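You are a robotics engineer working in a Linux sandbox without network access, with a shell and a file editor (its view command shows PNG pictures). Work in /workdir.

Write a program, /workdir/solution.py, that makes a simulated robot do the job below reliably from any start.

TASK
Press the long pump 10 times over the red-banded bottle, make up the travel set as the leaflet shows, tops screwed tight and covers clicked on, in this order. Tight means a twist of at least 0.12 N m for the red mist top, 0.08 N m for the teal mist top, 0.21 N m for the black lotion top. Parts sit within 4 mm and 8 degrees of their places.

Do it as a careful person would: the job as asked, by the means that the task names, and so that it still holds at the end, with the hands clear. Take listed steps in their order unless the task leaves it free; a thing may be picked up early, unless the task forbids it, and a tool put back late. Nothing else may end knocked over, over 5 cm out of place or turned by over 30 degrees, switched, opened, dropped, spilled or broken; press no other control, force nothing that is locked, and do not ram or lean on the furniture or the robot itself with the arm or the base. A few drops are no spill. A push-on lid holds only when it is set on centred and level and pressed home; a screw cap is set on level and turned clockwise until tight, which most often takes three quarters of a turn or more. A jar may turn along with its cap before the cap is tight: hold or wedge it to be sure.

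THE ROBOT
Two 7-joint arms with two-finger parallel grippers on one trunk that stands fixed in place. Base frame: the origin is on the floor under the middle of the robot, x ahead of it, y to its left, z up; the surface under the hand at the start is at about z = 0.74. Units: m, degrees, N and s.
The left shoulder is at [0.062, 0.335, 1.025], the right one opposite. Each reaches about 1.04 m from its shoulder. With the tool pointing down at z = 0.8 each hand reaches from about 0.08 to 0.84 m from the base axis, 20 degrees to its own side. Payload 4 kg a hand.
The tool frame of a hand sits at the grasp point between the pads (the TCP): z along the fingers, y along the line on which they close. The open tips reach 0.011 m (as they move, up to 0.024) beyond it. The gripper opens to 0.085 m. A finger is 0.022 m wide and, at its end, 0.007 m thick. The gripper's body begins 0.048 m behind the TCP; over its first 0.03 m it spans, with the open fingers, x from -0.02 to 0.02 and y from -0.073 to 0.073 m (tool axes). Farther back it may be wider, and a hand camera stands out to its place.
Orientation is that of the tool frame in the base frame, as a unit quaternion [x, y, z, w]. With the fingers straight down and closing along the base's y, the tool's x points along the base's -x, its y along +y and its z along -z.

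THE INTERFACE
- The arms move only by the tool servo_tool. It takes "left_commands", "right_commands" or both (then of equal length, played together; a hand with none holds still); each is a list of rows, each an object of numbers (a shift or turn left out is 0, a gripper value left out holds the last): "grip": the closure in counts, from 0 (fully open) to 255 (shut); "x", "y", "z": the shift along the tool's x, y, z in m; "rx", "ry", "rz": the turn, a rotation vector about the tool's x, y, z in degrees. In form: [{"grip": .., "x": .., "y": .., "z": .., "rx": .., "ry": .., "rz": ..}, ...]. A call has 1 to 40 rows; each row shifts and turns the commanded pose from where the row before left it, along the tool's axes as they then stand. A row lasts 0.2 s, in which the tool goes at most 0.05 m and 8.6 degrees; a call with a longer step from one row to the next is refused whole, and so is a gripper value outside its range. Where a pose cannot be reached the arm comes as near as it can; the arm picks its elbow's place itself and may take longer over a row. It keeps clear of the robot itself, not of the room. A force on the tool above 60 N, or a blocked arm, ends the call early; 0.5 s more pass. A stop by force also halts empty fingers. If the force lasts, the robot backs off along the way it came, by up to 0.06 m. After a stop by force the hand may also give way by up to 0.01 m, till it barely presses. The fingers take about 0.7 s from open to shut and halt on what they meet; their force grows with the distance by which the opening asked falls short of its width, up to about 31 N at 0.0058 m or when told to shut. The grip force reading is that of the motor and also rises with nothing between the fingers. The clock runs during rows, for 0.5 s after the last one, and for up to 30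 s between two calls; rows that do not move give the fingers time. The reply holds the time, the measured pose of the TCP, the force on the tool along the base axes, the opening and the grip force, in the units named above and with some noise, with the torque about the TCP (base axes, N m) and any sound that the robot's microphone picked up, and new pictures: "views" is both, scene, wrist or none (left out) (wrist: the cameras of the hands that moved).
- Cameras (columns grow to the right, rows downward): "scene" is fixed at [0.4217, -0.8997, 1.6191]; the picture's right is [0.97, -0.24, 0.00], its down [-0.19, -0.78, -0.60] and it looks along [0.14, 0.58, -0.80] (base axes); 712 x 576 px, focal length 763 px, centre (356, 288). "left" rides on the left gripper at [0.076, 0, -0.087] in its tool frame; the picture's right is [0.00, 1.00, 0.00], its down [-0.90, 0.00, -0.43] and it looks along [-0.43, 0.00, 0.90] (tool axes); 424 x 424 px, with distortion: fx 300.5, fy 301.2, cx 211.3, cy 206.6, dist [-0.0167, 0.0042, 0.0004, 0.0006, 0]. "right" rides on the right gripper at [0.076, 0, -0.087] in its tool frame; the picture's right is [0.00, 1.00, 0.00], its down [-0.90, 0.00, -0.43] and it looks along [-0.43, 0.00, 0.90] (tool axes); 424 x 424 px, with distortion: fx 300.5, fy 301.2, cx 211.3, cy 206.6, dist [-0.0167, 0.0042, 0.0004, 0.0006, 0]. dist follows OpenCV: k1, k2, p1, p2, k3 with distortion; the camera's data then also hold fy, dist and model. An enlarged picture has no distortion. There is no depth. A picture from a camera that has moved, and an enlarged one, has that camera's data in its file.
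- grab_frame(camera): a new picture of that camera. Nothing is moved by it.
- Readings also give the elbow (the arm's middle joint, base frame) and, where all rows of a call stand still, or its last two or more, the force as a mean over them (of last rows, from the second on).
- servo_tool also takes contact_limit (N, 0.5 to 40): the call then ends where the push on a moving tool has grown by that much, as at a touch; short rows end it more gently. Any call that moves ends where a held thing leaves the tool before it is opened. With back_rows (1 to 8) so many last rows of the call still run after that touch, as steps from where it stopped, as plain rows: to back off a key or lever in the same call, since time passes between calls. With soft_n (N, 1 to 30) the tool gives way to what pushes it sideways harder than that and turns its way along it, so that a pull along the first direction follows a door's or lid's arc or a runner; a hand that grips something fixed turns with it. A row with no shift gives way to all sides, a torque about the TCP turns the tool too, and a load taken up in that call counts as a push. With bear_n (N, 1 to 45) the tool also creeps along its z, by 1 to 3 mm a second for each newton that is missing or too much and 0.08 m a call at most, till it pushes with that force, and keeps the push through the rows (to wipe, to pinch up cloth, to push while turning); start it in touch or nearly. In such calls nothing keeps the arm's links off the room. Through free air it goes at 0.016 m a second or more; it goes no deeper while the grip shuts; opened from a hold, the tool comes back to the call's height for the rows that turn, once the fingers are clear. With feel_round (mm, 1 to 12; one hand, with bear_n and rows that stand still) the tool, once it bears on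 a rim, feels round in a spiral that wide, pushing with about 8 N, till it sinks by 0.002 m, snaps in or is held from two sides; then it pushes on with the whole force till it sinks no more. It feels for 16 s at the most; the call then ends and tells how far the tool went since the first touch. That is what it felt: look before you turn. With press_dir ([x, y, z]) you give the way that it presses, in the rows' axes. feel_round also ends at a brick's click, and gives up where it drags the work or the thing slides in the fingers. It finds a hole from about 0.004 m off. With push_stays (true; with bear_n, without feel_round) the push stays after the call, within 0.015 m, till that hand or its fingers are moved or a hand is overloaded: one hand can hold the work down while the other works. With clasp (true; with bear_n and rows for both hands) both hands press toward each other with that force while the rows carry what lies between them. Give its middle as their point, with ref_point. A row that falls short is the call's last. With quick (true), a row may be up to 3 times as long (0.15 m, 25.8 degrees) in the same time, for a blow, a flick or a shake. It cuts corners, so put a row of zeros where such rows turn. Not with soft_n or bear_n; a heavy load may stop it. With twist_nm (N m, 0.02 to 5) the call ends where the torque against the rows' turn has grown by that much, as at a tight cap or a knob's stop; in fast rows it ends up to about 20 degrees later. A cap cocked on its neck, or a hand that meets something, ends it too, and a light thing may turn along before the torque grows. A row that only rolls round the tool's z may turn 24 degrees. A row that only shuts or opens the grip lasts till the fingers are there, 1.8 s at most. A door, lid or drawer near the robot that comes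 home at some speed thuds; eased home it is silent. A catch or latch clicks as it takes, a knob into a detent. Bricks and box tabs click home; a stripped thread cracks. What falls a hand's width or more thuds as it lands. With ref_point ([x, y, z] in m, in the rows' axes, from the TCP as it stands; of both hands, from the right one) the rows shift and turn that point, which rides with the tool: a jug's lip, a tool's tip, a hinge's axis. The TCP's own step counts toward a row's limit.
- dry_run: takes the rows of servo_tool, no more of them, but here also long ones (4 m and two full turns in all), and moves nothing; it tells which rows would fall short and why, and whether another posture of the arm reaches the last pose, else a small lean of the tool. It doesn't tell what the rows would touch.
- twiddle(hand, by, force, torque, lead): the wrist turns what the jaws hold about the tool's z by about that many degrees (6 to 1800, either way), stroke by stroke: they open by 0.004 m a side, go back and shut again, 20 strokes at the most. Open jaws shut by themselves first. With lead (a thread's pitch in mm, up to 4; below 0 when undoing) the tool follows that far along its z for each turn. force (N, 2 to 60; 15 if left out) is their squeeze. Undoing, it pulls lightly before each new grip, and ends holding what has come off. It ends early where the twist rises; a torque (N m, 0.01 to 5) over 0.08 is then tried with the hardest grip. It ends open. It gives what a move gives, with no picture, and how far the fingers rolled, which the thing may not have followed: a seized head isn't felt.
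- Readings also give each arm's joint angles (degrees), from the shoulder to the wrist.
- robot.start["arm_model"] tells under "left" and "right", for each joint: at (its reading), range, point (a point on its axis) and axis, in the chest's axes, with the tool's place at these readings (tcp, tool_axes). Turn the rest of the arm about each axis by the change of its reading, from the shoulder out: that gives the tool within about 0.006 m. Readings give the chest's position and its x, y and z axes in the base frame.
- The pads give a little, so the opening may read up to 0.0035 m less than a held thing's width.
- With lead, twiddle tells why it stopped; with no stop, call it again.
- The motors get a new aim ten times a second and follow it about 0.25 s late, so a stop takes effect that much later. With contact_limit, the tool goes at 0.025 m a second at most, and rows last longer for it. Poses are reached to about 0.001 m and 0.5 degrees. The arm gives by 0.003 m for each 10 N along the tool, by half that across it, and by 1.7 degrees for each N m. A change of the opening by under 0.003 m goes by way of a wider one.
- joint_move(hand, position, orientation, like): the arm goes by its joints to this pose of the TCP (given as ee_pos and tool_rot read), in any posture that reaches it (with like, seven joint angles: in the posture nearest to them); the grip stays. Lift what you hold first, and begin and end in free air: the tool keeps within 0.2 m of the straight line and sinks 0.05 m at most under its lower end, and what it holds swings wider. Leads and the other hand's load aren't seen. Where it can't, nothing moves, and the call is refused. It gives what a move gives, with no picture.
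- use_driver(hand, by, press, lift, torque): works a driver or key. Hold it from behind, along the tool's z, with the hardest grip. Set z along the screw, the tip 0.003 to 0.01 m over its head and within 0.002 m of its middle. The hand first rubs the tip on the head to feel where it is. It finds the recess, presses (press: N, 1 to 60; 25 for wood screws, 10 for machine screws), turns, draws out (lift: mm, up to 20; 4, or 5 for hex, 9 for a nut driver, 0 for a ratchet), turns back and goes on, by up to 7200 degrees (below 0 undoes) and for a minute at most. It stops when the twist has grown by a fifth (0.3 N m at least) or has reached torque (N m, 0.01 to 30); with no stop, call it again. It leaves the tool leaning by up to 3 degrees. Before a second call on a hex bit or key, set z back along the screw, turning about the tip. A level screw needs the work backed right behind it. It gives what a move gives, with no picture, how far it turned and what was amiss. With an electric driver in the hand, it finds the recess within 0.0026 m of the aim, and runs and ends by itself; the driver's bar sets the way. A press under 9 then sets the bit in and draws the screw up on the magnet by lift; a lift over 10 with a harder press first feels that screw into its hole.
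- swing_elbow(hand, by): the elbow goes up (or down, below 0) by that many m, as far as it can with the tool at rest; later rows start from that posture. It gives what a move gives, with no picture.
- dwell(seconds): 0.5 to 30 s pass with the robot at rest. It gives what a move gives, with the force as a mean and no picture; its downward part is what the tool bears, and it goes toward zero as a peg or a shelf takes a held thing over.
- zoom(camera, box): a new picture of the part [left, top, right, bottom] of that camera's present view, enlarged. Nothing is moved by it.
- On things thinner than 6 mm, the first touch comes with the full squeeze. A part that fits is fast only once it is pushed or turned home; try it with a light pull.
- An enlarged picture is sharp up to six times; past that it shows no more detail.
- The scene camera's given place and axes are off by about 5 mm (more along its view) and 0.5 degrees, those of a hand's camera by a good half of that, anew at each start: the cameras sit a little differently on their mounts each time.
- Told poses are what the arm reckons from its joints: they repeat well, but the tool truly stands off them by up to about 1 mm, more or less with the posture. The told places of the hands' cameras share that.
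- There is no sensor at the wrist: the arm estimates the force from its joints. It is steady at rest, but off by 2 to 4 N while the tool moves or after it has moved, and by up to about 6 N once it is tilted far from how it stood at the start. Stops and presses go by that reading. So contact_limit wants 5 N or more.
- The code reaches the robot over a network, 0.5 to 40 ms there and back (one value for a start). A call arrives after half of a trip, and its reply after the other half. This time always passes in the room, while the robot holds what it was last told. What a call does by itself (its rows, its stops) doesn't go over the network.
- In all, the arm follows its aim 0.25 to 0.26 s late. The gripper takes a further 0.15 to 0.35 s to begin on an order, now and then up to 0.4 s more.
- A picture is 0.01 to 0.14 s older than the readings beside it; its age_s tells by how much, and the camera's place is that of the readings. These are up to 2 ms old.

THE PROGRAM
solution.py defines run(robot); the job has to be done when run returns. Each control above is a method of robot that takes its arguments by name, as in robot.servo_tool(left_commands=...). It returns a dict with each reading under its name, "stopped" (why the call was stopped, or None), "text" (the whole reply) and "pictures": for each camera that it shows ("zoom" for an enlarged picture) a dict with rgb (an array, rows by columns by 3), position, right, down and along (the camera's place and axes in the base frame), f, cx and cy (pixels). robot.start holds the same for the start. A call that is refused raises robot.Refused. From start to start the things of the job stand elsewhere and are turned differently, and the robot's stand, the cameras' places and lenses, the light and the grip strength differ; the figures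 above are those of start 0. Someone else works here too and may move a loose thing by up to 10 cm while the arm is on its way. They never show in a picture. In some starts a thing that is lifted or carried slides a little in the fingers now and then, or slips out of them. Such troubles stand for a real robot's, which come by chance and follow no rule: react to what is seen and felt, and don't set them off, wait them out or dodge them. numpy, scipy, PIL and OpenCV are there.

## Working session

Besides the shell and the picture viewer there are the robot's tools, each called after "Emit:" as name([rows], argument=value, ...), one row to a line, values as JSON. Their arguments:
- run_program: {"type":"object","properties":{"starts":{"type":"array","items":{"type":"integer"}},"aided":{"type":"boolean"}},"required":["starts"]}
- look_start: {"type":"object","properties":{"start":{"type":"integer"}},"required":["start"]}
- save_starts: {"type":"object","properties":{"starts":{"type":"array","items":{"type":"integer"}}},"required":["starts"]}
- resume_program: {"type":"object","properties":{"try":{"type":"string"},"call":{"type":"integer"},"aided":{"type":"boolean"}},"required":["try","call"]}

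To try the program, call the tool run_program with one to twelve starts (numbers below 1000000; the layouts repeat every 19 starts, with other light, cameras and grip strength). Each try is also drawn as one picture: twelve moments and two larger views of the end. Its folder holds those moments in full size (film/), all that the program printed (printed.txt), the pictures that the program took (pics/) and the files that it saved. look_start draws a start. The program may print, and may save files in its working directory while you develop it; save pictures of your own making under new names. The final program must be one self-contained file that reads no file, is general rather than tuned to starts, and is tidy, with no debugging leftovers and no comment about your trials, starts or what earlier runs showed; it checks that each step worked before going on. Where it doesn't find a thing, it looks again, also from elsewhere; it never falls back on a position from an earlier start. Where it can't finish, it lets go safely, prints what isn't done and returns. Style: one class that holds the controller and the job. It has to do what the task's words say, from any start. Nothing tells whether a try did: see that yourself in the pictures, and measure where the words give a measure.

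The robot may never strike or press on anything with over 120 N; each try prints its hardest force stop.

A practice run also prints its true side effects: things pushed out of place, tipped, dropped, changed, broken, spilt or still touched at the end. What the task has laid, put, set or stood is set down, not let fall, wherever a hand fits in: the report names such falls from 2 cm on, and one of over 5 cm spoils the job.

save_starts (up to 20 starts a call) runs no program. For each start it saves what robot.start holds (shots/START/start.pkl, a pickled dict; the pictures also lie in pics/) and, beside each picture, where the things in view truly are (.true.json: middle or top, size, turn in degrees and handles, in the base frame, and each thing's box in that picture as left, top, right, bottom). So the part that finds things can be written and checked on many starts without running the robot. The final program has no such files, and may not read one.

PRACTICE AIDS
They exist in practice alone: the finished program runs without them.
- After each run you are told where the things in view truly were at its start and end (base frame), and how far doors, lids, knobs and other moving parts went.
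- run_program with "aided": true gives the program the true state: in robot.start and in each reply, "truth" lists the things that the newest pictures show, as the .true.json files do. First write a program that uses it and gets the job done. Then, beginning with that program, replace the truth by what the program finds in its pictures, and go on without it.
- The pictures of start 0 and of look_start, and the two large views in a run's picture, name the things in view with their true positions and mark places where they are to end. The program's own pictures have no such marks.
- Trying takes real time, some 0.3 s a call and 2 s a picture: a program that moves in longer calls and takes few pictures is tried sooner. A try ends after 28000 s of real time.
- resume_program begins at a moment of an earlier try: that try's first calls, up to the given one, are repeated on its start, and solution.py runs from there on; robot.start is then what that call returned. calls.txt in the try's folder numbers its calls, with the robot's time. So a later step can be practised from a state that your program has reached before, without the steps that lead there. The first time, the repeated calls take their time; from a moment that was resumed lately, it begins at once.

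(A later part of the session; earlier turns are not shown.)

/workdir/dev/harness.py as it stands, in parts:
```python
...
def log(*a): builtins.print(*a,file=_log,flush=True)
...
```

Emit:
run_program(starts=[16,11,3,7], aided=true)

```text
start 16: the program ran to its end; ended at 460 s after 324 calls; force stops 0; side effects: set red/cap is still touched; picture: runs/015_start16/film.png
truly, at the start (base frame, m): long pump middle [0.668, -0.506, 0.94], slid to -0.0 (shut 0.0, open 0.02); red-banded bottle middle [0.529, -0.569, 0.785], turned -90.0 degrees; bamboo caddy middle [0.48, -0.321, 0.755], turned -135.0 degrees; teal-banded bottle middle [0.643, -0.303, 0.785], turned -16.0 degrees; black-banded bottle middle [0.719, -0.399, 0.785], turned -169.0 degrees; balm jar middle [0.705, -0.309, 0.762], turned 162.0 degrees; red mist top middle [0.67, -0.165, 0.794], turned 180.0 degrees; red cover middle [0.55, -0.165, 0.754], turned 0.0 degrees; teal mist top middle [0.67, -0.213, 0.794], turned 180.0 degrees; teal cover middle [0.57, -0.1, 0.754], turned 0.0 degrees; black lotion top middle [0.67, -0.117, 0.793], turned 180.0 degrees
truly, at the end (base frame, m): long pump middle [0.658, -0.501, 0.94], slid to -0.0 (shut 0.0, open 0.02); red-banded bottle middle [0.405, -0.417, 0.791], turned -108.0 degrees; bamboo caddy middle [0.47, -0.379, 0.755], turned 30.0 degrees; teal-banded bottle middle [0.446, -0.393, 0.791], turned -16.0 degrees; black-banded bottle middle [0.489, -0.367, 0.791], turned 151.0 degrees; balm jar middle [0.705, -0.309, 0.762], turned 162.0 degrees; red mist top middle [0.688, -0.448, 0.994], turned -156.0 degrees; red cover middle [0.55, -0.165, 0.754], turned 0.0 degrees; teal mist top middle [0.67, -0.213,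 0.794], turned 180.0 degrees; teal cover middle [0.57, -0.1, 0.754], turned 0.0 degrees; black lotion top middle [0.67, -0.117, 0.793], turned 180.0 degrees; red mist button middle [0.68, -0.416, 1.041], slid to -0.0 (shut 0.0, open 0.005); long-spouted pump top middle [0.668, -0.511, 0.829], turned -133.0 degrees; round sanitiser bottle middle [0.668, -0.511, 0.819], turned -133.0 degrees; red arcade button middle [0.52, 0.035, 0.754], turned 0.0 degrees; blue arcade button middle [0.52, -0.025, 0.754], turned 0.0 degrees
truly, parts that move: long pump slides from 0 (shut) to 20 (open) mm: -0 at the start, -0 to 20 on the way, -0 at the end; teal mist button slides from 0 (shut) to 5 (open) mm: -0 at the start, -0 to -0 on the way, -0 at the end; red mist button slides from 0 (shut) to 5 (open) mm: -0 at the start, -0 to -0 on the way, -0 at the end; black lotion pump slides from 0 (shut) to 6 (open) mm: -0 at the start, -0 to -0 on the way, -0 at the end
the red top: the caddy has been moved
the red top: the caddy has been moved
the red top: the caddy has been moved
the red top: the caddy has been moved
Not done: the red top, the teal top, the black top, taking the left hand away, the red cover, the teal cover, the jar

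start 11: the program ran to its end; ended at 321 s after 220 calls; force stops 0; side effects: none; picture: runs/015_start11/film.png
truly, at the start (base frame, m): long pump middle [0.751, -0.557, 0.94], slid to -0.0 (shut 0.0, open 0.02); red-banded bottle middle [0.613, -0.443, 0.785], turned 20.0 degrees; bamboo caddy middle [0.452, -0.343, 0.755], turned 160.0 degrees; teal-banded bottle middle [0.535, -0.582, 0.785], turned 11.0 degrees; black-banded bottle middle [0.789, -0.373, 0.785], turned 62.0 degrees; balm jar middle [0.512, -0.113, 0.762], turned 0.0 degrees; red mist top middle [0.721, -0.197, 0.794], turned 177.0 degrees; red cover middle [0.601, -0.19, 0.754], turned -3.0 degrees; teal mist top middle [0.718, -0.244, 0.794], turned 177.0 degrees; teal cover middle [0.625, -0.126, 0.754], turned -3.0 degrees; black lotion top middle [0.724, -0.149, 0.793], turned 177.0 degrees; black lotion pump middle [0.718, -0.148, 0.851], slid to -0.0 (shut 0.0, open 0.006); blue arcade button middle [0.57, -0.025, 0.754], turned 0.0 degrees; red mist button middle [0.721, -0.197, 0.851], slid to -0.0 (shut 0.0, open 0.005); red arcade button middle [0.57, 0.035, 0.754], turned 0.0 degrees; yellow arcade button middle [0.63, -0.025, 0.754], turned 0.0 degrees
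truly, at the end (base frame, m): long pump middle [0.752, -0.558, 0.94], slid to -0.0 (shut 0.0, open 0.02); red-banded bottle middle [0.384, -0.395, 0.791], turned 20.0 degrees; bamboo caddy middle [0.449, -0.36, 0.755], turned 29.0 degrees; teal-banded bottle middle [0.425, -0.372, 0.791], turned 11.0 degrees; black-banded bottle middle [0.789, -0.373, 0.785], turned 62.0 degrees; balm jar middle [0.512, -0.113, 0.762], turned 0.0 degrees; red mist top middle [0.721, -0.197, 0.794], turned 177.0 degrees; red cover middle [0.601, -0.19, 0.754], turned -3.0 degrees; teal mist top middle [0.718, -0.244, 0.794], turned 177.0 degrees; teal cover middle [0.625, -0.126, 0.754], turned -3.0 degrees; black lotion top middle [0.724, -0.149, 0.793], turned 177.0 degrees; teal mist button middle [0.718, -0.244, 0.851], slid to -0.0 (shut 0.0, open 0.005); red mist button middle [0.721, -0.197, 0.851], slid to -0.0 (shut 0.0, open 0.005); black lotion pump middle [0.718, -0.148, 0.851], slid to -0.0 (shut 0.0, open 0.006); long-spouted pump top middle [0.751, -0.572, 0.829], turned 179.0 degrees; drying stand middle [0.721, -0.197, 0.78], turned -93.0 degrees
truly, parts that move: long pump slides from 0 (shut) to 20 (open) mm: -0 at the start, -0 to 20 on the way, -0 at the end; black lotion pump slides from 0 (shut) to 6 (open) mm: -0 at the start, -0 to -0 on the way, -0 at the end; red mist button slides from 0 (shut) to 5 (open) mm: -0 at the start, -0 to -0 on the way, -0 at the end; teal mist button slides from 0 (shut) to 5 (open) mm: -0 at the start, -0 to -0 on the way, -0 at the end
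the black bottle: the black bottle has been moved
the black bottle: the black bottle has been moved
the black bottle: the black bottle has been moved
the black bottle: the black bottle has been moved
Not done: the black bottle, bringing the left hand in, the red top, the teal top, the black top, taking the left hand away, the red cover, the teal cover, the jar

start 3: the program ran to its end; ended at 185 s after 126 calls; force stops 0; side effects: caddy is still touched; picture: runs/015_start3/film.png
truly, at the start (base frame, m): long pump middle [0.791, -0.545, 0.94], slid to -0.0 (shut 0.0, open 0.02); red-banded bottle middle [0.478, -0.535, 0.785], turned -136.0 degrees; bamboo caddy middle [0.612, -0.342, 0.755], turned -97.0 degrees; teal-banded bottle middle [0.464, -0.384, 0.785], turned 33.0 degrees; black-banded bottle middle [0.66, -0.548, 0.785], turned 119.0 degrees; balm jar middle [0.574, -0.562, 0.762], turned -30.0 degrees; red mist top middle [0.724, -0.175, 0.794], turned 179.0 degrees; red cover middle [0.604, -0.172, 0.754], turned -1.0 degrees; teal mist top middle [0.723, -0.223, 0.794], turned 179.0 degrees; teal cover middle [0.626, -0.108, 0.754], turned -1.0 degrees; black lotion top middle [0.725, -0.127, 0.793], turned 179.0 degrees; black lotion pump middle [0.72, -0.127, 0.851], slid to -0.0 (shut 0.0, open 0.006); blue arcade button middle [0.57, -0.025, 0.754], turned 0.0 degrees; red arcade button middle [0.57, 0.035, 0.754], turned 0.0 degrees; red mist button middle [0.724, -0.175, 0.851], slid to -0.0 (shut 0.0, open 0.005); yellow arcade button middle [0.63, -0.025, 0.754], turned 0.0 degrees
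truly, at the end (base frame, m): long pump middle [0.791, -0.545, 0.94], slid to -0.0 (shut 0.0, open 0.02); red-banded bottle middle [0.752, -0.522, 0.785], turned -75.0 degrees; bamboo caddy middle [0.595, -0.396, 0.755], turned -135.0 degrees; teal-banded bottle middle [0.464, -0.384, 0.785], turned 33.0 degrees; black-banded bottle middle [0.66, -0.548, 0.785], turned 119.0 degrees; red mist top middle [0.724, -0.175, 0.794], turned 179.0 degrees; red cover middle [0.604, -0.172, 0.754], turned -1.0 degrees; teal mist top middle [0.723, -0.223, 0.794], turned 179.0 degrees; teal cover middle [0.626, -0.108, 0.754], turned -1.0 degrees; black lotion top middle [0.725, -0.127, 0.793], turned 179.0 degrees; teal mist button middle [0.723, -0.223, 0.851], slid to -0.0 (shut 0.0, open 0.005); round sanitiser bottle middle [0.804, -0.552, 0.819], turned -119.0 degrees; drying stand middle [0.724, -0.175, 0.78], turned -91.0 degrees; red mist button middle [0.724, -0.175, 0.851], slid to -0.0 (shut 0.0, open 0.005); long-spouted pump top middle [0.804, -0.552, 0.829], turned -119.0 degrees; black lotion pump middle [0.72, -0.127, 0.851], slid to -0.0 (shut 0.0, open 0.006)
truly, parts that move: long pump slides from 0 (shut) to 20 (open) mm: -0 at the start, -0 to 20 on the way, -0 at the end; black lotion pump slides from 0 (shut) to 6 (open) mm: -0 at the start, -0 to -0 on the way, -0 at the end; red mist button slides from 0 (shut) to 5 (open) mm: -0 at the start, -0 to -0 on the way, -0 at the end; teal mist button slides from 0 (shut) to 5 (open) mm: -0 at the start, -0 to -0 on the way, -0 at the end
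placing the caddy: the caddy slipped out of the fingers
placing the caddy: the right hand has no clear way
placing the caddy: the right hand has no clear way
placing the caddy: the right hand has no clear way
Not done: placing the caddy, the red bottle, the teal bottle, the black bottle, bringing the left hand in, the red top, the teal top, the black top, taking the left hand away, the red cover, the teal cover, the jar

start 7: the program ran to its end; ended at 286 s after 207 calls; force stops 0; side effects: set black is still touched; picture: runs/015_start7/film.png
truly, at the start (base frame, m): long pump middle [0.732, -0.672, 0.94], slid to -0.0 (shut 0.0, open 0.02); red-banded bottle middle [0.471, -0.539, 0.785], turned 139.0 degrees; bamboo caddy middle [0.613, -0.447, 0.755], turned -89.0 degrees; teal-banded bottle middle [0.527, -0.559, 0.785], turned -79.0 degrees; black-banded bottle middle [0.609, -0.613, 0.785], turned -122.0 degrees; balm jar middle [0.721, -0.527, 0.762], turned -161.0 degrees; red mist top middle [0.722, -0.308, 0.794], turned 175.0 degrees; red cover middle [0.603, -0.297, 0.754], turned -5.0 degrees; teal mist top middle [0.718, -0.355, 0.794], turned 175.0 degrees; teal cover middle [0.629, -0.234, 0.754], turned -5.0 degrees; black lotion top middle [0.727, -0.26, 0.793], turned 175.0 degrees; red arcade button middle [0.57, -0.065, 0.754], turned 0.0 degrees; blue arcade button middle [0.57, -0.125, 0.754], turned 0.0 degrees; red arcade button middle [0.63, -0.065, 0.754], turned 0.0 degrees; yellow arcade button middle [0.63, -0.125, 0.754], turned 0.0 degrees
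truly, at the end (base frame, m): long pump middle [0.732, -0.672, 0.94], slid to -0.0 (shut 0.0, open 0.02); red-banded bottle middle [0.577, -0.398, 0.791], turned 128.0 degrees; bamboo caddy middle [0.513, -0.437, 0.755], turned -149.0 degrees; teal-banded bottle middle [0.536, -0.423, 0.791], turned -79.0 degrees; black-banded bottle middle [0.495, -0.447, 0.792], turned -124.0 degrees; balm jar middle [0.721, -0.527, 0.762], turned -161.0 degrees; red mist top middle [0.722, -0.308, 0.794], turned 175.0 degrees; red cover middle [0.603, -0.297, 0.754], turned -5.0 degrees; teal mist top middle [0.718, -0.355, 0.794], turned 175.0 degrees; teal cover middle [0.629, -0.234, 0.754], turned -5.0 degrees; black lotion top middle [0.727, -0.26, 0.793], turned 175.0 degrees; teal mist button middle [0.718, -0.355, 0.851], slid to -0.0 (shut 0.0, open 0.005); red mist button middle [0.722, -0.308, 0.851], slid to -0.0 (shut 0.0, open 0.005); drying stand middle [0.722, -0.308, 0.78], turned -95.0 degrees; black lotion pump middle [0.721, -0.259, 0.851], slid to -0.0 (shut 0.0, open 0.006); blue arcade button middle [0.57, -0.125, 0.754], turned 0.0 degrees
truly, parts that move: long pump slides from 0 (shut) to 20 (open) mm: -0 at the start, -0 to 20 on the way, -0 at the end; teal mist button slides from 0 (shut) to 5 (open) mm: -0 at the start, -0 to -0 on the way, -0 at the end; red mist button slides from 0 (shut) to 5 (open) mm: -0 at the start, -0 to -0 on the way, -0 at the end; black lotion pump slides from 0 (shut) to 6 (open) mm: -0 at the start, -0 to -0 on the way, -0 at the end
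the black bottle: the black bottle met something on its way down
the black bottle: the black bottle did not go in
the black bottle: the right hand has no clear way
the black bottle: the right hand has no clear way
Not done: the black bottle, bringing the left hand in, the red top, the teal top, the black top, taking the left hand away, the red cover, the teal cover, the jar
```

```bash
cd /workdir; awk '/== 1 /,/== 3 /' runs/015_start16/log.txt | cut -c1-200 | sed 's/views=wrist/V/; s/ \+/ /g' | awk 'NR<48 || NR>68'
```

```text
== 1 filling the red bottle call 23 clock 34.0
 #25 67.2 r23 [ 0.6043 -0.4739 1.0914] y148.3 p-29.9 F [1.8, 2.0, -2.1] Tz -0.01 g 0.0852 j [-21, 16, -16, 87, 22, 51, -35] 
 #26 67.9 r1 V [ 0.6042 -0.4739 1.0914] y148.4 p-29.9 F [1.6, 1.7, -1.9] Tz -0.07 g 0.0852 j [-21, 16, -16, 87, 22, 51, -35] 
 #28 69.3 r4 [ 0.6142 -0.5151 1.101 ] y178.4 p-22.3 F [0.1, 1.5, -0.4] Tz -0.08 g 0.0852 j [-42, 26, -32, 71, 8, 65, 12] 
 #29 70.0 r1 V [ 0.6142 -0.5158 1.101 ] y178.2 p-22.3 F [0.2, 1.5, 0.1] Tz -0.11 g 0.0852 j [-42, 26, -32, 71, 8, 65, 12] 
 spot True fit 0.36 pump err [0.4 1.4] tilt 0 z [0.74, 0.898]/0.7411 yaw -154.0/0 (age 0)
 spout (np.float64(117.0), np.float64(0.4973506941136453)) 114.77514056883193
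 #31 74.8 r18 [ 0.4964 -0.515 0.8603] y300.3 p49.9 F [1.5, 1.8, -1.7] Tz -0.12 g 0.0473 j [-12, 38, -21, 130, 104, 58, 21] 
 #32 75.5 r1 V [ 0.4969 -0.5151 0.8607] y300.2 p50.0 F [1.8, 1.6, -2.1] Tz -0.18 g 0.0473 j [-12, 38, -21, 130, 104, 58, 21] 
 spot True fit 0.57 red bottle err [0.3 0.5] tilt 0 z [0.74, 0.831]/0.7411 yaw -90.0/0 (age 0)
 #33 76.2 r1 [ 0.5036 -0.5242 0.8502] y300.0 p49.9 F [0.8, 2.0, -2.7] Tz 0.14 g 0.0473 j [-13, 40, -20, 129, 107, 57, 20] 
 #34 77.0 r1 [ 0.5036 -0.5225 0.8504] y300.2 p50.1 F [1.2, 1.8, -2.7] Tz 0.11 g 0.0473 j [-13, 40, -20, 129, 106, 57, 20] 
 #35 77.7 r1 [ 0.5035 -0.5241 0.8502] y300.2 p50.0 F [1.0, 2.4, -2.2] Tz -0.04 g 0.0473 j [-13, 40, -20, 129, 107, 57, 20] 
 #36 78.3 r1 [ 0.5036 -0.524 0.8504] y300.2 p50.0 F [1.0, 2.4, -2.2] Tz -0.06 g 0.0473 j [-13, 40, -20, 129, 107, 57, 20] 
 #37 81.2 r12 conta=7 [ 0.5253 -0.5638 0.8119] y300.2 p50.2 F [1.5, 1.8, -1.6] Tz -0.07 g 0.0473 j [-17, 47, -17, 126, 116, 56, 17] 
 #38 82.0 r1 [ 0.5268 -0.5633 0.8121] y299.6 p50.2 F [1.0, 1.0, -2.4] Tz -0.14 g 0.0473 j [-17, 47, -17, 125, 115, 56, 17] 
 #39 82.7 r1 [ 0.5267 -0.5633 0.8119] y299.6 p50.2 F [0.9, 0.8, -2.3] Tz -0.1 g 0.0473 j [-17, 47, -17, 125, 115, 56, 17] 
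 #40 84.5 r1 [ 0.5266 -0.5633 0.812 ] y299.6 p50.2 F [1.0, 0.9, -1.8] Tz -0.12 g 0.0307 j [-17, 47, -17, 125, 115, 56, 17] 
 #41 85.2 r1 [ 0.5267 -0.5633 0.8266] y300.0 p49.8 F [0.8, 1.7, -2.8] Tz -0.42 g 0.0307 j [-17, 44, -17, 125, 113, 54, 21] 
 ~ red-banded bottle [0.53, -0.569, 0.786] -> [0.529, -0.568, 0.8] yaw -90.0 tilt 1
 #43 88.2 r12 [ 0.6429 -0.4572 0.8276] y300.0 p49.6 F [1.1, 2.0, -1.7] Tz -0.02 g 0.0307 j [-4, 51, -20, 101, 92, 59, 39] 
 ~ red-banded bottle [0.529, -0.568, 0.8] -> [0.646, -0.462, 0.801] yaw -90.0 tilt 1
 #44 88.9 r1 [ 0.6435 -0.4579 0.8276] y300.0 p50.2 F [1.6, 1.6, -2.3] Tz -0.21 g 0.0307 j [-4, 52, -21, 101, 92, 60, 38] 
 #45 89.6 r1 [ 0.6429 -0.4569 0.8262] y300.1 p50.2 F [1.8, 1.9, -1.8] Tz -0.25 g 0.0307 j [-4, 52, -21, 101, 93, 60, 38] 
 #46 90.3 r1 [ 0.6435 -0.458 0.8272] y300.0 p50.2 F [1.4, 2.1, -2.5] Tz -0.23 g 0.0307 j [-4, 52, -21, 101, 92, 60, 38] 
 #47 91.0 r1 [ 0.6428 -0.4571 0.8269] y300.1 p50.2 F [1.4, 1.6, -1.6] Tz -0.18 g 0.0307 j [-4, 52, -21, 101, 92, 60, 38] 
 #48 92.9 r5 conta=6 [ 0.6432 -0.4571 0.8119] y300.1 p50.3 F [1.1, 1.8, -0.9] Tz 0.03 g 0.0307 j [-3, 53, -20, 101, 93, 60, 37] stopped in row 5 (right hand): the force on the tool changed by as muc
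 ~ red-banded bottle [0.646, -0.462, 0.801] -> [0.646, -0.462, 0.786] yaw -90.0 tilt 1
 #49 94.0 r1 [ 0.6431 -0.4571 0.8119] y300.1 p50.3 F [1.4, 1.7, -1.6] Tz -0.04 g 0.0475 j [-3, 53, -20, 101, 93, 60, 37] 
 #50 95.3 r4 [ 0.6163 -0.4104 0.8563] y300.0 p50.2 F [1.5, 1.8, -2.0] Tz -0.3 g 0.0475 j [1, 47, -23, 104, 87, 64, 38] 
 #51 96.0 r1 V [ 0.6161 -0.4104 0.8563] y300.0 p50.2 F [1.4, 2.0, -2.3] Tz -0.3 g 0.0475 j [1, 47, -23, 104, 87, 64, 38] 
 spot True fit 0.50 red bottle err [0.3 1.1] tilt 0 z [0.74, 0.831]/0.7411 yaw -90.0/0 (age 0)
 #53 102.0 r26 [ 0.6041 -0.4739 1.0922] y148.2 p-30.0 F [0.6, 1.0, -1.9] Tz -0.25 g 0.0852 j [-17, 16, -11, 87, 19, 51, -33] 
 #54 102.7 r1 V [ 0.6043 -0.4738 1.0919] y148.3 p-30.1 F [1.0, 1.0, -1.3] Tz -0.28 g 0.0852 j [-17, 16, -11, 87, 19, 51, -33] 
 #56 104.1 r4 [ 0.6135 -0.5164 1.1014] y178.6 p-22.0 F [0.2, 2.4, -1.0] Tz 0.1 g 0.0852 j [-42, 26, -32, 71, 9, 65, 12] 
 #57 104.8 r1 V [ 0.6137 -0.5166 1.1006] y178.5 p-22.0 F [0.7, 2.2, -0.5] Tz 0.07 g 0.0852 j [-42, 26, -32, 71, 9, 65, 12] 
 spot True fit 0.34 pump err [0.4 1.3] tilt 0 z [0.74, 0.898]/0.7411 yaw -154.0/117 (age 0)
 spout (np.float64(118.0), np.float64(0.4890461228675562)) 114.77514056883193
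 #59 106.6 r3 [ 0.6792 -0.5173 1.0051] y179.9 p-14.8 F [0.4, 1.2, -0.3] Tz 0.07 g 0.0 j [-31, 41, -27, 60, 15, 68, 9] 
 #60 107.5 r2 [ 0.6789 -0.5175 0.9836] y180.5 p-15.2 F [0.9, 0.9, 0.1] Tz 0.14 g 0.0 j [-32, 42, -27, 63, 15, 64, 9] 
 #61 109.0 r5 [ 0.6803 -0.5174 0.9543] y180.2 p-15.9 F [-2.2, 1.1, 17.4] Tz 0.45 g 0.0 j [-33, 43, -27, 68, 16, 58, 8] 
 ~ long pump [0.668, -0.506, 0.94] -> [0.67, -0.506, 0.921] yaw None tilt None
 #62 109.7 r1 [ 0.6801 -0.5173 0.9536] y180.3 p-16.0 F [-3.1, 1.3, 21.1] Tz 0.44 g 0.0 j [-33, 43, -27, 68, 17, 58, 8] 
 #63 111.2 r5 [ 0.6787 -0.5174 0.9829] y180.3 p-15.1 F [-0.5, 1.6, -0.7] Tz 0.07 g 0.0 j [-32, 42, -27, 64, 16, 64, 9] 
 ~ long pump [0.67, -0.506, 0.92] -> [0.668, -0.506, 0.94] yaw None tilt None
 #64 111.9 r1 [ 0.6792 -0.5181 0.9842] y179.8 p-15.1 F [-0.6, 1.2, -0.7] Tz 0.14 g 0.0 j [-32, 42, -27, 63, 16, 64, 8] 
 #65 112.6 r1 [ 0.6787 -0.5173 0.9827] y179.8 p-15.1 F [0.4, 1.1, -0.4] Tz 0.14 g 0.0 j [-32, 42, -27, 64, 16, 64, 8] 
 #80 129.6 r5 [ 0.6792 -0.5169 0.9834] y180.1 p-14.9 F [1.2, 1.3, -0.5] Tz -0.02 g 0.0 j [-32, 42, -27, 63, 16, 64, 8] 
 ~ long pump [0.67, -0.506, 0.92] -> [0.669, -0.506, 0.94] yaw None tilt None
 #81 130.3 r1 [ 0.6786 -0.5186 0.9829] y180.1 p-14.9 F [1.1, 1.5, -0.1] Tz -0.04 g 0.0 j [-32, 42, -27, 63, 16, 64, 8] 
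 #82 131.0 r1 [ 0.6792 -0.5176 0.9831] y180.1 p-14.9 F [0.7, 1.0, -0.4] Tz -0.04 g 0.0 j [-32, 42, -27, 63, 16, 64, 8] 
 #83 131.7 r1 [ 0.6793 -0.5176 0.9834] y180.1 p-14.9 F [0.9, 1.3, -0.7] Tz -0.01 g 0.0 j [-32, 42, -27, 63, 16, 64, 8] 
 #84 132.4 r1 [ 0.6778 -0.5178 0.9836] y180.1 p-14.9 F [0.7, 1.6, -1.0] Tz -0.08 g 0.0 j [-32, 42, -27, 63, 16, 64, 8] 
 #85 133.9 r5 [ 0.6795 -0.5176 0.9536] y180.1 p-15.7 F [-2.6, 0.5, 21.1] Tz 0.37 g 0.0 j [-32, 42, -26, 68, 16, 58, 8] 
 ~ long pump [0.669, -0.506, 0.94] -> [0.67, -0.506, 0.92] yaw None tilt None
 #86 135.4 r5 [ 0.6788 -0.5182 0.9834] y180.1 p-14.9 F [-0.2, 0.4, -1.1] Tz -0.12 g 0.0 j [-32, 42, -27, 63, 15, 64, 9] 
 ~ long pump [0.67, -0.506, 0.92] -> [0.669, -0.506, 0.94] yaw None tilt None
 #87 136.3 r1 [ 0.6791 -0.5173 0.9836] y179.7 p-15.1 F [0.2, 1.7, -0.8] Tz -0.07 g 0.0 j [-32, 41, -26, 64, 15, 64, 8] 
 #88 137.0 r1 [ 0.6781 -0.5179 0.983 ] y179.8 p-15.1 F [0.4, 2.3, -0.7] Tz 0.06 g 0.0 j [-32, 41, -26, 64, 15, 64, 8] 
 #89 137.7 r1 [ 0.6792 -0.5171 0.9843] y179.7 p-15.1 F [0.2, 2.0, -1.2] Tz 0.04 g 0.0 j [-32, 41, -26, 63, 15, 64, 8] 
 #90 138.4 r1 [ 0.6788 -0.5188 0.9823] y179.8 p-15.1 F [0.4, 1.9, -0.3] Tz 0.1 g 0.0 j [-32, 42, -26, 64, 15, 64, 8] 
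 #91 139.9 r5 [ 0.6808 -0.5184 0.9537] y179.7 p-16.0 F [-4.3, 1.9, 22.5] Tz 0.14 g 0.0 j [-32, 42, -25, 68, 16, 58, 8] 
 ~ long pump [0.669, -0.506, 0.94] -> [0.671, -0.507, 0.92] yaw None tilt None
 #92 141.4 r5 [ 0.679 -0.5179 0.9819] y179.8 p-15.1 F [-0.2, 0.3, -1.1] Tz 0.1 g 0.0 j [-32, 42, -27, 64, 16, 64, 8] 
 ~ long pump [0.671, -0.507, 0.92] -> [0.669, -0.506, 0.94] yaw None tilt None
 #93 142.1 r1 [ 0.6791 -0.5181 0.9842] y179.8 p-15.1 F [0.5, 0.5, -0.8] Tz 0.13 g 0.0 j [-32, 42, -27, 63, 16, 64, 8] 
 #94 142.8 r1 [ 0.679 -0.5182 0.9832] y179.8 p-15.1 F [-0.1, 0.7, -0.3] Tz 0.22 g 0.0 j [-32, 42, -27, 63, 16, 64, 8] 
 #95 143.5 r1 [ 0.6782 -0.5175 0.983 ] y179.8 p-15.1 F [0.4, 0.6, -0.1] Tz 0.17 g 0.0 j [-32, 42, -27, 64, 16, 64, 8] 
 #96 144.2 r1 [ 0.6793 -0.5175 0.9834] y179.8 p-15.1 F [-0.1, 1.0, -0.3] Tz 0.11 g 0.0 j [-32, 42, -27, 63, 16, 64, 8] 
 #97 145.7 r5 [ 0.6809 -0.5177 0.9536] y179.8 p-15.9 F [-3.3, 0.8, 22.5] Tz 0.07 g 0.0 j [-32, 42, -26, 68, 17, 58, 7] 
 ~ long pump [0.669, -0.506, 0.94] -> [0.671, -0.506, 0.92] yaw None tilt None
 #98 147.2 r5 [ 0.6802 -0.5183 0.983 ] y179.8 p-15.1 F [0.4, 0.9, -0.3] Tz 0.17 g 0.0 j [-32, 42, -26, 63, 16, 64, 8] 
 ~ long pump [0.671, -0.506, 0.92] -> [0.669, -0.506, 0.94] yaw None tilt None
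 #99 147.9 r1 [ 0.6784 -0.5179 0.9838] y180.3 p-15.1 F [1.4, 0.3, -0.2] Tz 0.22 g 0.0 j [-32, 41, -27, 64, 16, 64, 9] 
 #100 148.6 r1 [ 0.6791 -0.517 0.9828] y180.3 p-15.1 F [1.5, 0.4, -0.5] Tz 0.22 g 0.0 j [-32, 42, -27, 64, 16, 64, 9] 
 #101 149.3 r1 [ 0.6783 -0.5177 0.9838] y180.3 p-15.1 F [2.1, 1.1, -0.3] Tz 0.13 g 0.0 j [-32, 41, -27, 64, 16, 64, 9] 
 #102 150.0 r1 [ 0.6794 -0.5176 0.9832] y180.3 p-14.9 F [1.1, 1.0, -0.1] Tz 0.11 g 0.0 j [-32, 42, -27, 63, 16, 64, 9] 
 #103 151.5 r5 [ 0.6807 -0.5179 0.9536] y180.2 p-15.9 F [-3.2, 1.7, 21.7] Tz 0.27 g 0.0 j [-32, 42, -26, 68, 16, 58, 8] 
 ~ long pump [0.669, -0.506, 0.94] -> [0.671, -0.506, 0.92] yaw None tilt None
 #104 153.0 r5 [ 0.6794 -0.5188 0.9827] y180.2 p-15.1 F [0.2, 0.2, -1.5] Tz 0.18 g 0.0 j [-32, 42, -28, 63, 16, 64, 8] 
 ~ long pump [0.671, -0.506, 0.92] -> [0.669, -0.506, 0.94] yaw None tilt None
 #105 153.7 r1 [ 0.6794 -0.517 0.9837] y180.3 p-15.1 F [-0.3, 0.4, -1.0] Tz 0.28 g 0.0 j [-32, 42, -28, 63, 16, 64, 8] 
 #106 154.4 r1 [ 0.6789 -0.5178 0.9837] y180.3 p-15.1 F [0.2, 0.6, -0.9] Tz 0.28 g 0.0 j [-32, 42, -28, 63, 16, 64, 8] 
 #107 155.9 r5 [ 0.6804 -0.5183 0.9535] y180.2 p-15.7 F [-2.7, 2.4, 22.1] Tz 0.01 g 0.0 j [-33, 43, -27, 67, 17, 58, 8] 
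 ~ long pump [0.669, -0.506, 0.94] -> [0.671, -0.507, 0.92] yaw None tilt None
 #108 157.4 r5 [ 0.6794 -0.5175 0.9827] y180.3 p-14.9 F [1.3, -0.1, -0.9] Tz 0.18 g 0.0 j [-32, 42, -27, 63, 16, 64, 9] 
 ~ long pump [0.671, -0.507, 0.92] -> [0.669, -0.506, 0.94] yaw None tilt None
 #109 158.2 r1 [ 0.6788 -0.5178 1.0054] y179.8 p-14.9 F [1.2, 1.3, -0.4] Tz 0.29 g 0.0 j [-32, 41, -27, 60, 15, 68, 9] 
 cpu 1.6
== 2 placing the caddy call 109 clock 158.2
 work spot (array([ 0.47, -0.38]), 30, -60)
 #111 164.5 r20 [ 0.4792 -0.3217 0.8398] y44.3 p-0.3 F [-0.3, 0.7, 1.4] Tz 0.23 g 0.0845 j [5, 30, 5, 109, -3, 41, -134] 
 #112 165.2 r1 V [ 0.4796 -0.3219 0.8403] y44.5 p-0.2 F [-0.3, 0.7, 0.9] Tz 0.2 g 0.0845 j [5, 30, 5, 109, -3, 41, -133] 
 spot True fit 0.96 caddy err [-0.4 1. ] tilt 0 z [0.74, 0.77]/0.7411 yaw -135.0/-135 (age 0)
 #113 166.2 r1 [ 0.4795 -0.32 0.8245] y45.0 p0.1 F [-0.3, 1.0, -0.1] Tz 0.06 g 0.0845 j [4, 32, 4, 110, -4, 38, -132] 
 #114 169.1 r12 conta=7 [ 0.4796 -0.3201 0.7652] y44.6 p0.0 F [0.9, 0.5, 0.7] Tz 0.31 g 0.0845 j [3, 39, 3, 112, -4, 29, -133] 
 #115 169.8 r1 [ 0.4797 -0.3201 0.7656] y44.6 p0.0 F [0.6, 0.9, 0.1] Tz 0.28 g 0.0845 j [3, 39, 3, 112, -4, 29, -133] 
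 #116 171.6 r1 [ 0.4792 -0.3194 0.7659] y44.4 p0.0 F [0.2, 1.2, -0.1] Tz 0.05 g 0.0679 j [3, 39, 3, 112, -4, 29, -133] 
 #117 172.5 r1 [ 0.4798 -0.3203 0.78 ] y45.0 p0.0 F [0.7, 0.5, -2.0] Tz -0.08 g 0.0679 j [3, 38, 3, 111, -4, 31, -132] 
 ~ bamboo caddy [0.479, -0.32, 0.755] -> [0.479, -0.321, 0.769] yaw -135.0 tilt 0
 #119 178.1 r25 [ 0.4697 -0.3795 0.78 ] y210.1 p-0.1 F [1.0, -0.1, -0.9] Tz 0.21 g 0.0679 j [-32, 44, -38, 112, 42, 39, -2] 
 ~ bamboo caddy [0.479, -0.321, 0.769] -> [0.47, -0.379, 0.769] yaw 30.0 tilt 0
 #120 178.8 r1 [ 0.4706 -0.3804 0.7808] y210.0 p-0.1 F [0.6, 0.4, -2.0] Tz 0.06 g 0.0679 j [-32, 44, -38, 111, 42, 39, -1] 
 #121 179.5 r1 [ 0.469 -0.3804 0.7816] y210.0 p-0.1 F [1.1, 0.6, -2.2] Tz -0.02 g 0.0679 j [-32, 44, -38, 112, 42, 39, -1] 
 #122 180.2 r1 [ 0.47 -0.3795 0.7806] y210.0 p-0.1 F [0.5, 0.0, -2.0] Tz 0.03 g 0.0679 j [-32, 44, -38, 112, 42, 39, -1] 
 #123 180.9 r1 [ 0.4699 -0.3813 0.7809] y210.0 p-0.0 F [0.7, 0.1, -1.8] Tz -0.02 g 0.0679 j [-33, 44, -38, 112, 42, 39, -1] 
 #124 182.7 r6 conta=6 [ 0.4697 -0.3794 0.7665] y210.0 p-0.1 F [1.0, -0.1, -0.2] Tz 0.3 g 0.0679 j [-31, 45, -36, 112, 43, 37, -3] stopped in row 6 (right hand): the force on the tool changed by as 
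 ~ bamboo caddy [0.47, -0.381, 0.77] -> [0.47, -0.379, 0.755] yaw 30.0 tilt 0
 #125 184.0 r1 [ 0.4698 -0.3795 0.7663] y210.0 p-0.1 F [1.4, -0.3, 1.1] Tz 0.23 g 0.0847 j [-31, 45, -36, 112, 43, 37, -3] 
 #126 185.3 r4 [ 0.4702 -0.3789 0.8363] y210.0 p0.2 F [0.5, -0.1, 0.5] Tz -0.16 g 0.0847 j [-35, 38, -42, 109, 35, 47, 4] 
 #127 186.2 r2 [ 0.4704 -0.3797 0.9167] y209.9 p0.1 F [0.1, 0.1, 0.1] Tz 0.2 g 0.0847 j [-41, 31, -50, 103, 28, 59, 10] 
 #128 186.9 r1 V [ 0.4703 -0.3793 0.916 ] y210.0 p0.2 F [0.3, 0.2, 0.0] Tz 0.24 g 0.0847 j [-40, 32, -50, 103, 28, 59, 10] 
 spot True fit 0.91 caddy err [1.1 1. ] tilt 0 z [0.74, 0.77]/0.7411 yaw 30.0/30 (age 0)
 cpu 2.3
== 3 the red bottle call 128 clock 186.9
```

```bash
cd /workdir && cat > lg.sh <<'E'
#!/bin/bash
# lg.sh dir from to [all]
awk "/== $2 /{f=1} /== $3 /{f=0} f" runs/$1/log.txt | sed 's/views=wrist/V/; s/ \+/ /g; s/stopped in row \([0-9]*\) ([a-z]* hand): /STOP\1 /; s/the force on the tool changed by as muc.*h as you allowed//; s/the force on the tool changed by as .*//; s/ j \[[^]]*\]//; s/np.float64//g; s/ -> /→/' | if [ -z "$4" ]; then grep -v -E '^ #[0-9]+ [0-9.]+ [lr][0-9]+ (V )?\[[^S]*$' ; else cat; fi | cut -c1-${W:-170}
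E
chmod +x lg.sh; ./lg.sh 015_start16 3 99 | grep -v "^ cpu" | head -90
```

```text
== 3 the red bottle call 128 clock 186.9
 spot True fit 0.57 red bottle err [0.3 0.8] tilt 0 z [0.74, 0.831]/0.7411 yaw -90.0/0 (age 0)
 #133 195.2 r13 conta=7 [ 0.6421 -0.4574 0.8115] y300.2 p50.0 F [1.0, 2.1, -1.1] Tz -0.02 g 0.0475 
 ~ red-banded bottle [0.645, -0.463, 0.786]→[0.646, -0.463, 0.802] yaw -89.0 tilt 1
 ~ red-banded bottle [0.646, -0.463, 0.802]→[0.352, -0.366, 0.867] yaw -109.0 tilt 1
 load before red bottle err [-0.5 0.5] tilt 1 z [0.821, 0.913]/0.8228 yaw -109.0/-20 (age 0)
 load after red bottle err [-0.1 0.3] tilt 1 z [0.821, 0.913]/0.8228 yaw -109.0/-20 (age 0) fit [0.41] foot [0.0497 0.0004 0.0498]
 sight shift [-0.1 0. ] fit 0.98 [ 0.406 -0.4164]
 ~ red-banded bottle [0.352, -0.366, 0.867]→[0.406, -0.418, 0.866] yaw -109.0 tilt 0
 #146 209.3 r10 conta=7 [ 0.4047 -0.4117 0.8464] y280.1 p50.1 F [2.2, 1.2, -1.4] Tz -0.06 g 0.0307 
 ~ red-banded bottle [0.406, -0.417, 0.867]→[0.406, -0.418, 0.821] yaw -109.0 tilt 1
 #151 214.6 r9 conta=6 [ 0.4046 -0.4101 0.8176] y280.7 p50.0 F [0.7, 1.4, -0.6] Tz 0.2 g 0.0307 STOP9 
 ~ red-banded bottle [0.406, -0.416, 0.822]→[0.406, -0.417, 0.792] yaw -109.0 tilt 0
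== 4 the teal bottle call 153 clock 217.2
 spot True fit 0.37 teal bottle err [-0. 0.5] tilt 0 z [0.74, 0.831]/0.7411 yaw -16.0/0 (age 0)
 #160 226.2 r12 conta=7 [ 0.6428 -0.3021 0.8127] y210.0 p0.1 F [0.0, 0.4, 0.8] Tz 0.21 g 0.0475 
 ~ teal-banded bottle [0.643, -0.303, 0.786]→[0.642, -0.303, 0.8] yaw -15.0 tilt 1
 ~ teal-banded bottle [0.642, -0.303, 0.8]→[0.435, -0.4, 0.868] yaw -16.0 tilt 1
 load before teal bottle err [-0.5 -0.1] tilt 1 z [0.822, 0.913]/0.8232 yaw -16.0/-0 (age 0)
 load after teal bottle err [0.2 0.4] tilt 1 z [0.822, 0.913]/0.8232 yaw -16.0/-0 (age 0) fit [0.53] foot [ 0.0002 -0.0001 0.0711]
 sight shift [-0.3 0.1] fit 0.92 [ 0.4473 -0.3923]
 ~ teal-banded bottle [0.435, -0.399, 0.867]→[0.447, -0.393, 0.867] yaw -16.0 tilt 0
 #171 238.5 r10 conta=7 [ 0.448 -0.3924 0.8477] y210.0 p-0.1 F [1.3, 0.5, 1.1] Tz 0.34 g 0.03 
 ~ teal-banded bottle [0.446, -0.392, 0.867]→[0.448, -0.393, 0.821] yaw -15.0 tilt 0
 #176 243.9 r9 conta=6 [ 0.447 -0.3922 0.8185] y209.5 p0.4 F [0.7, 0.2, 1.2] Tz 0.23 g 0.03 STOP9 
 ~ teal-banded bottle [0.447, -0.393, 0.821]→[0.447, -0.393, 0.792] yaw -16.0 tilt 1
== 5 the black bottle call 178 clock 246.5
 spot True fit 0.48 black bottle err [0.2 0.5] tilt 0 z [0.74, 0.831]/0.7411 yaw -169.0/0 (age 0)
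 #183 255.3 r12 conta=7 [ 0.7186 -0.3987 0.8122] y250.0 p0.2 F [0.6, 0.8, 0.3] Tz 0.33 g 0.0473 
 ~ black-banded bottle [0.72, -0.399, 0.786]→[0.719, -0.399, 0.8] yaw -169.0 tilt 1
 ~ black-banded bottle [0.719, -0.399, 0.8]→[0.476, -0.346, 0.868] yaw 151.0 tilt 1
 load before black bottle err [0.1 0.2] tilt 1 z [0.821, 0.913]/0.8228 yaw 151.0/-40 (age 0)
 load after black bottle err [-0.1 -0.2] tilt 1 z [0.821, 0.913]/0.8228 yaw 151.0/-40 (age 0) fit [0.63] foot [-0.0002 0.0002 0.0714]
 sight shift [ 0.2 -0. ] fit 0.95 [ 0.4891 -0.3684]
 ~ black-banded bottle [0.477, -0.346, 0.867]→[0.489, -0.369, 0.867] yaw 151.0 tilt 1
 #194 267.7 r10 conta=7 [ 0.4893 -0.3679 0.8486] y209.8 p0.3 F [0.7, 0.4, 1.2] Tz 0.23 g 0.0307 
 ~ black-banded bottle [0.49, -0.368, 0.867]→[0.489, -0.368, 0.822] yaw 151.0 tilt 1
 #196 270.9 r9 conta=6 [ 0.4891 -0.3679 0.8186] y209.8 p-0.2 F [0.3, -0.5, 2.1] Tz 0.16 g 0.0307 STOP9 
 ~ black-banded bottle [0.489, -0.368, 0.822]→[0.489, -0.368, 0.792] yaw 151.0 tilt 1
== 6 bringing the left hand in call 198 clock 273.4
 #199 283.4 joint_move0 [0.4301 0.0201 0.9903] y90.0 p-80.1 F [-1.3, 3.9, -0.1] Tz 0.07 g 0.0852 
== 7 the red top call 199 clock 283.4
 spot True fit 0.75 red top err [ 0.3 -0.2] tilt 0 z [0.747, 0.84]/0.8211 yaw 180.0/-180 (age 0)
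 #207 292.6 r12 conta=7 [ 0.6705 -0.1671 0.8487] y260.0 p-10.0 F [0.4, 0.3, 1.1] Tz 0.37 g 0.036 
 ~ red mist top [0.67, -0.165, 0.794]→[0.67, -0.166, 0.879] yaw -180.0 tilt 0
 ~ red mist button [0.671, -0.165, 0.851]→[0.67, -0.165, 0.937] yaw None tilt None
 ~ red mist top [0.67, -0.166, 0.879]→[0.396, -0.428, 0.899] yaw 150.0 tilt 0
 ~ red mist button [0.67, -0.165, 0.937]→[0.396, -0.427, 0.957] yaw None tilt None
 load before red top err [-0.5 -0.4] tilt 0 z [0.852, 0.946]/0.9270 yaw 151.0/150 (age 0)
 load after red top err [0.8 0.4] tilt 0 z [0.852, 0.946]/0.9270 yaw 151.0/150 (age 0) fit [0.95] foot [-0.0004 0.0005 0.028 ]
 ~ red mist top [0.396, -0.427, 0.899]→[0.452, -0.392, 0.904] yaw -46.0 tilt 20
 ~ red mist button [0.396, -0.427, 0.957]→[0.435, -0.403, 0.959] yaw None tilt None
 ~ red mist top [0.452, -0.392, 0.905]→[0.469, -0.402, 0.904] yaw 4.0 tilt 20
 ~ red mist button [0.436, -0.403, 0.959]→[0.467, -0.422, 0.958] yaw None tilt None
 ~ red mist top [0.469, -0.402, 0.904]→[0.452, -0.37, 0.904] yaw 74.0 tilt 0
 ~ red mist button [0.467, -0.422, 0.958]→[0.453, -0.37, 0.962] yaw None tilt None
 spot False fit 0.65 caddy err [0.9 0.1] tilt 0 z [0.74, 0.77]/0.7411 yaw 30.0/30 (age 0)
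 ~ red mist top [0.452, -0.37, 0.904]→[0.375, -0.606, 1.008] yaw -100.0 tilt 20
 ~ red mist button [0.453, -0.37, 0.962]→[0.356, -0.599, 1.062] yaw None tilt None
 ~ red mist top [0.375, -0.606, 1.007]→[0.589, -0.52, 0.992] yaw -81.0 tilt 35
 ~ red mist button [0.357, -0.599, 1.062]→[0.555, -0.52, 1.04] yaw None tilt None
 ~ red mist top [0.589, -0.52, 0.993]→[0.573, -0.394, 0.987] yaw -72.0 tilt 40
 ~ red mist button [0.556, -0.52, 1.04]→[0.536, -0.4, 1.031] yaw None tilt None
 ~ red mist top [0.573, -0.395, 0.986]→[0.488, -0.236, 1.011] yaw -11.0 tilt 30
 ~ red mist button [0.536, -0.401, 1.03]→[0.478, -0.264, 1.061] yaw None tilt None
 ~ red mist top [0.488, -0.237, 1.01]→[0.57, -0.334, 1.003] yaw -12.0 tilt 35
 ~ red mist button [0.478, -0.264, 1.06]→[0.559, -0.365, 1.051] yaw None tilt None
 ~ red mist top [0.57, -0.334, 1.003]→[0.501, -0.411, 1.003] yaw 9.0 tilt 35
 ~ red mist button [0.559, -0.364, 1.051]→[0.5, -0.445, 1.05] yaw None tilt None
 ~ red mist top [0.5, -0.411, 1.003]→[0.52, -0.498, 1.028] yaw 94.0 tilt 25
 ~ red mist button [0.5, -0.445, 1.05]→[0.545, -0.5, 1.08] yaw None tilt None
 ~ red mist top [0.52, -0.498, 1.029]→[0.541, -0.364, 1.028] yaw 109.0 tilt 25
 ~ red mist button [0.544, -0.5, 1.082]→[0.565, -0.36, 1.08] yaw None tilt None
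 ~ red mist top [0.541, -0.363, 1.028]→[0.439, -0.067, 0.993] yaw -169.0 tilt 10
 ~ red mist button [0.565, -0.36, 1.08]→[0.439, -0.057, 1.05] yaw None tilt None
 ~ red mist top [0.439, -0.068, 0.994]→[0.559, -0.506, 1.02] yaw -171.0 tilt 30
 ~ red mist button [0.439, -0.057, 1.051]→[0.559, -0.476, 1.07] yaw None tilt None
 ~ red mist top [0.559, -0.505, 1.02]→[0.688, -0.448, 0.993] yaw -156.0 tilt 35
 ~ red mist button [0.559, -0.476, 1.07]→[0.679, -0.416, 1.041] yaw None tilt None
 spot True fit 0.77 caddy err [0.4 0.9] tilt 0 z [0.74, 0.77]/0.7411 yaw 30.0/30 (age 0)
!!! the red top: the caddy has been moved
== 7 the red top call 255 clock 354.7
 ~ long pump [0.669, -0.506, 0.94]→[0.658, -0.501, 0.94] yaw None tilt None
 ~ red mist top [0.687, -0.448, 0.993]→[0.423, -0.432, 0.901] yaw 151.0 tilt 0
 ~ red mist button [0.679, -0.416, 1.041]→[0.424, -0.432, 0.959] yaw None tilt None
 ~ long-spouted pump top [0.675, -0.519, 0.829]→[0.668, -0.511, 0.829] yaw -133.0 tilt 0
 load before red top err [1.3 0.6] tilt 1 z [0.854, 0.948]/0.9284 yaw 151.0/150 (age 0)
 load after red top err [1. 0.6] tilt 1 z [0.854, 0.948]/0.9284 yaw 151.0/150 (age 0) fit [0.95] foot [-0.0006 0.0003 0.028 ]
 ~ red mist top [0.423, -0.432, 0.901]→[0.451, -0.392, 0.904] yaw -46.0 tilt 20
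 ~ red mist button [0.424, -0.432, 0.959]→[0.434, -0.403, 0.958] yaw None tilt None
```

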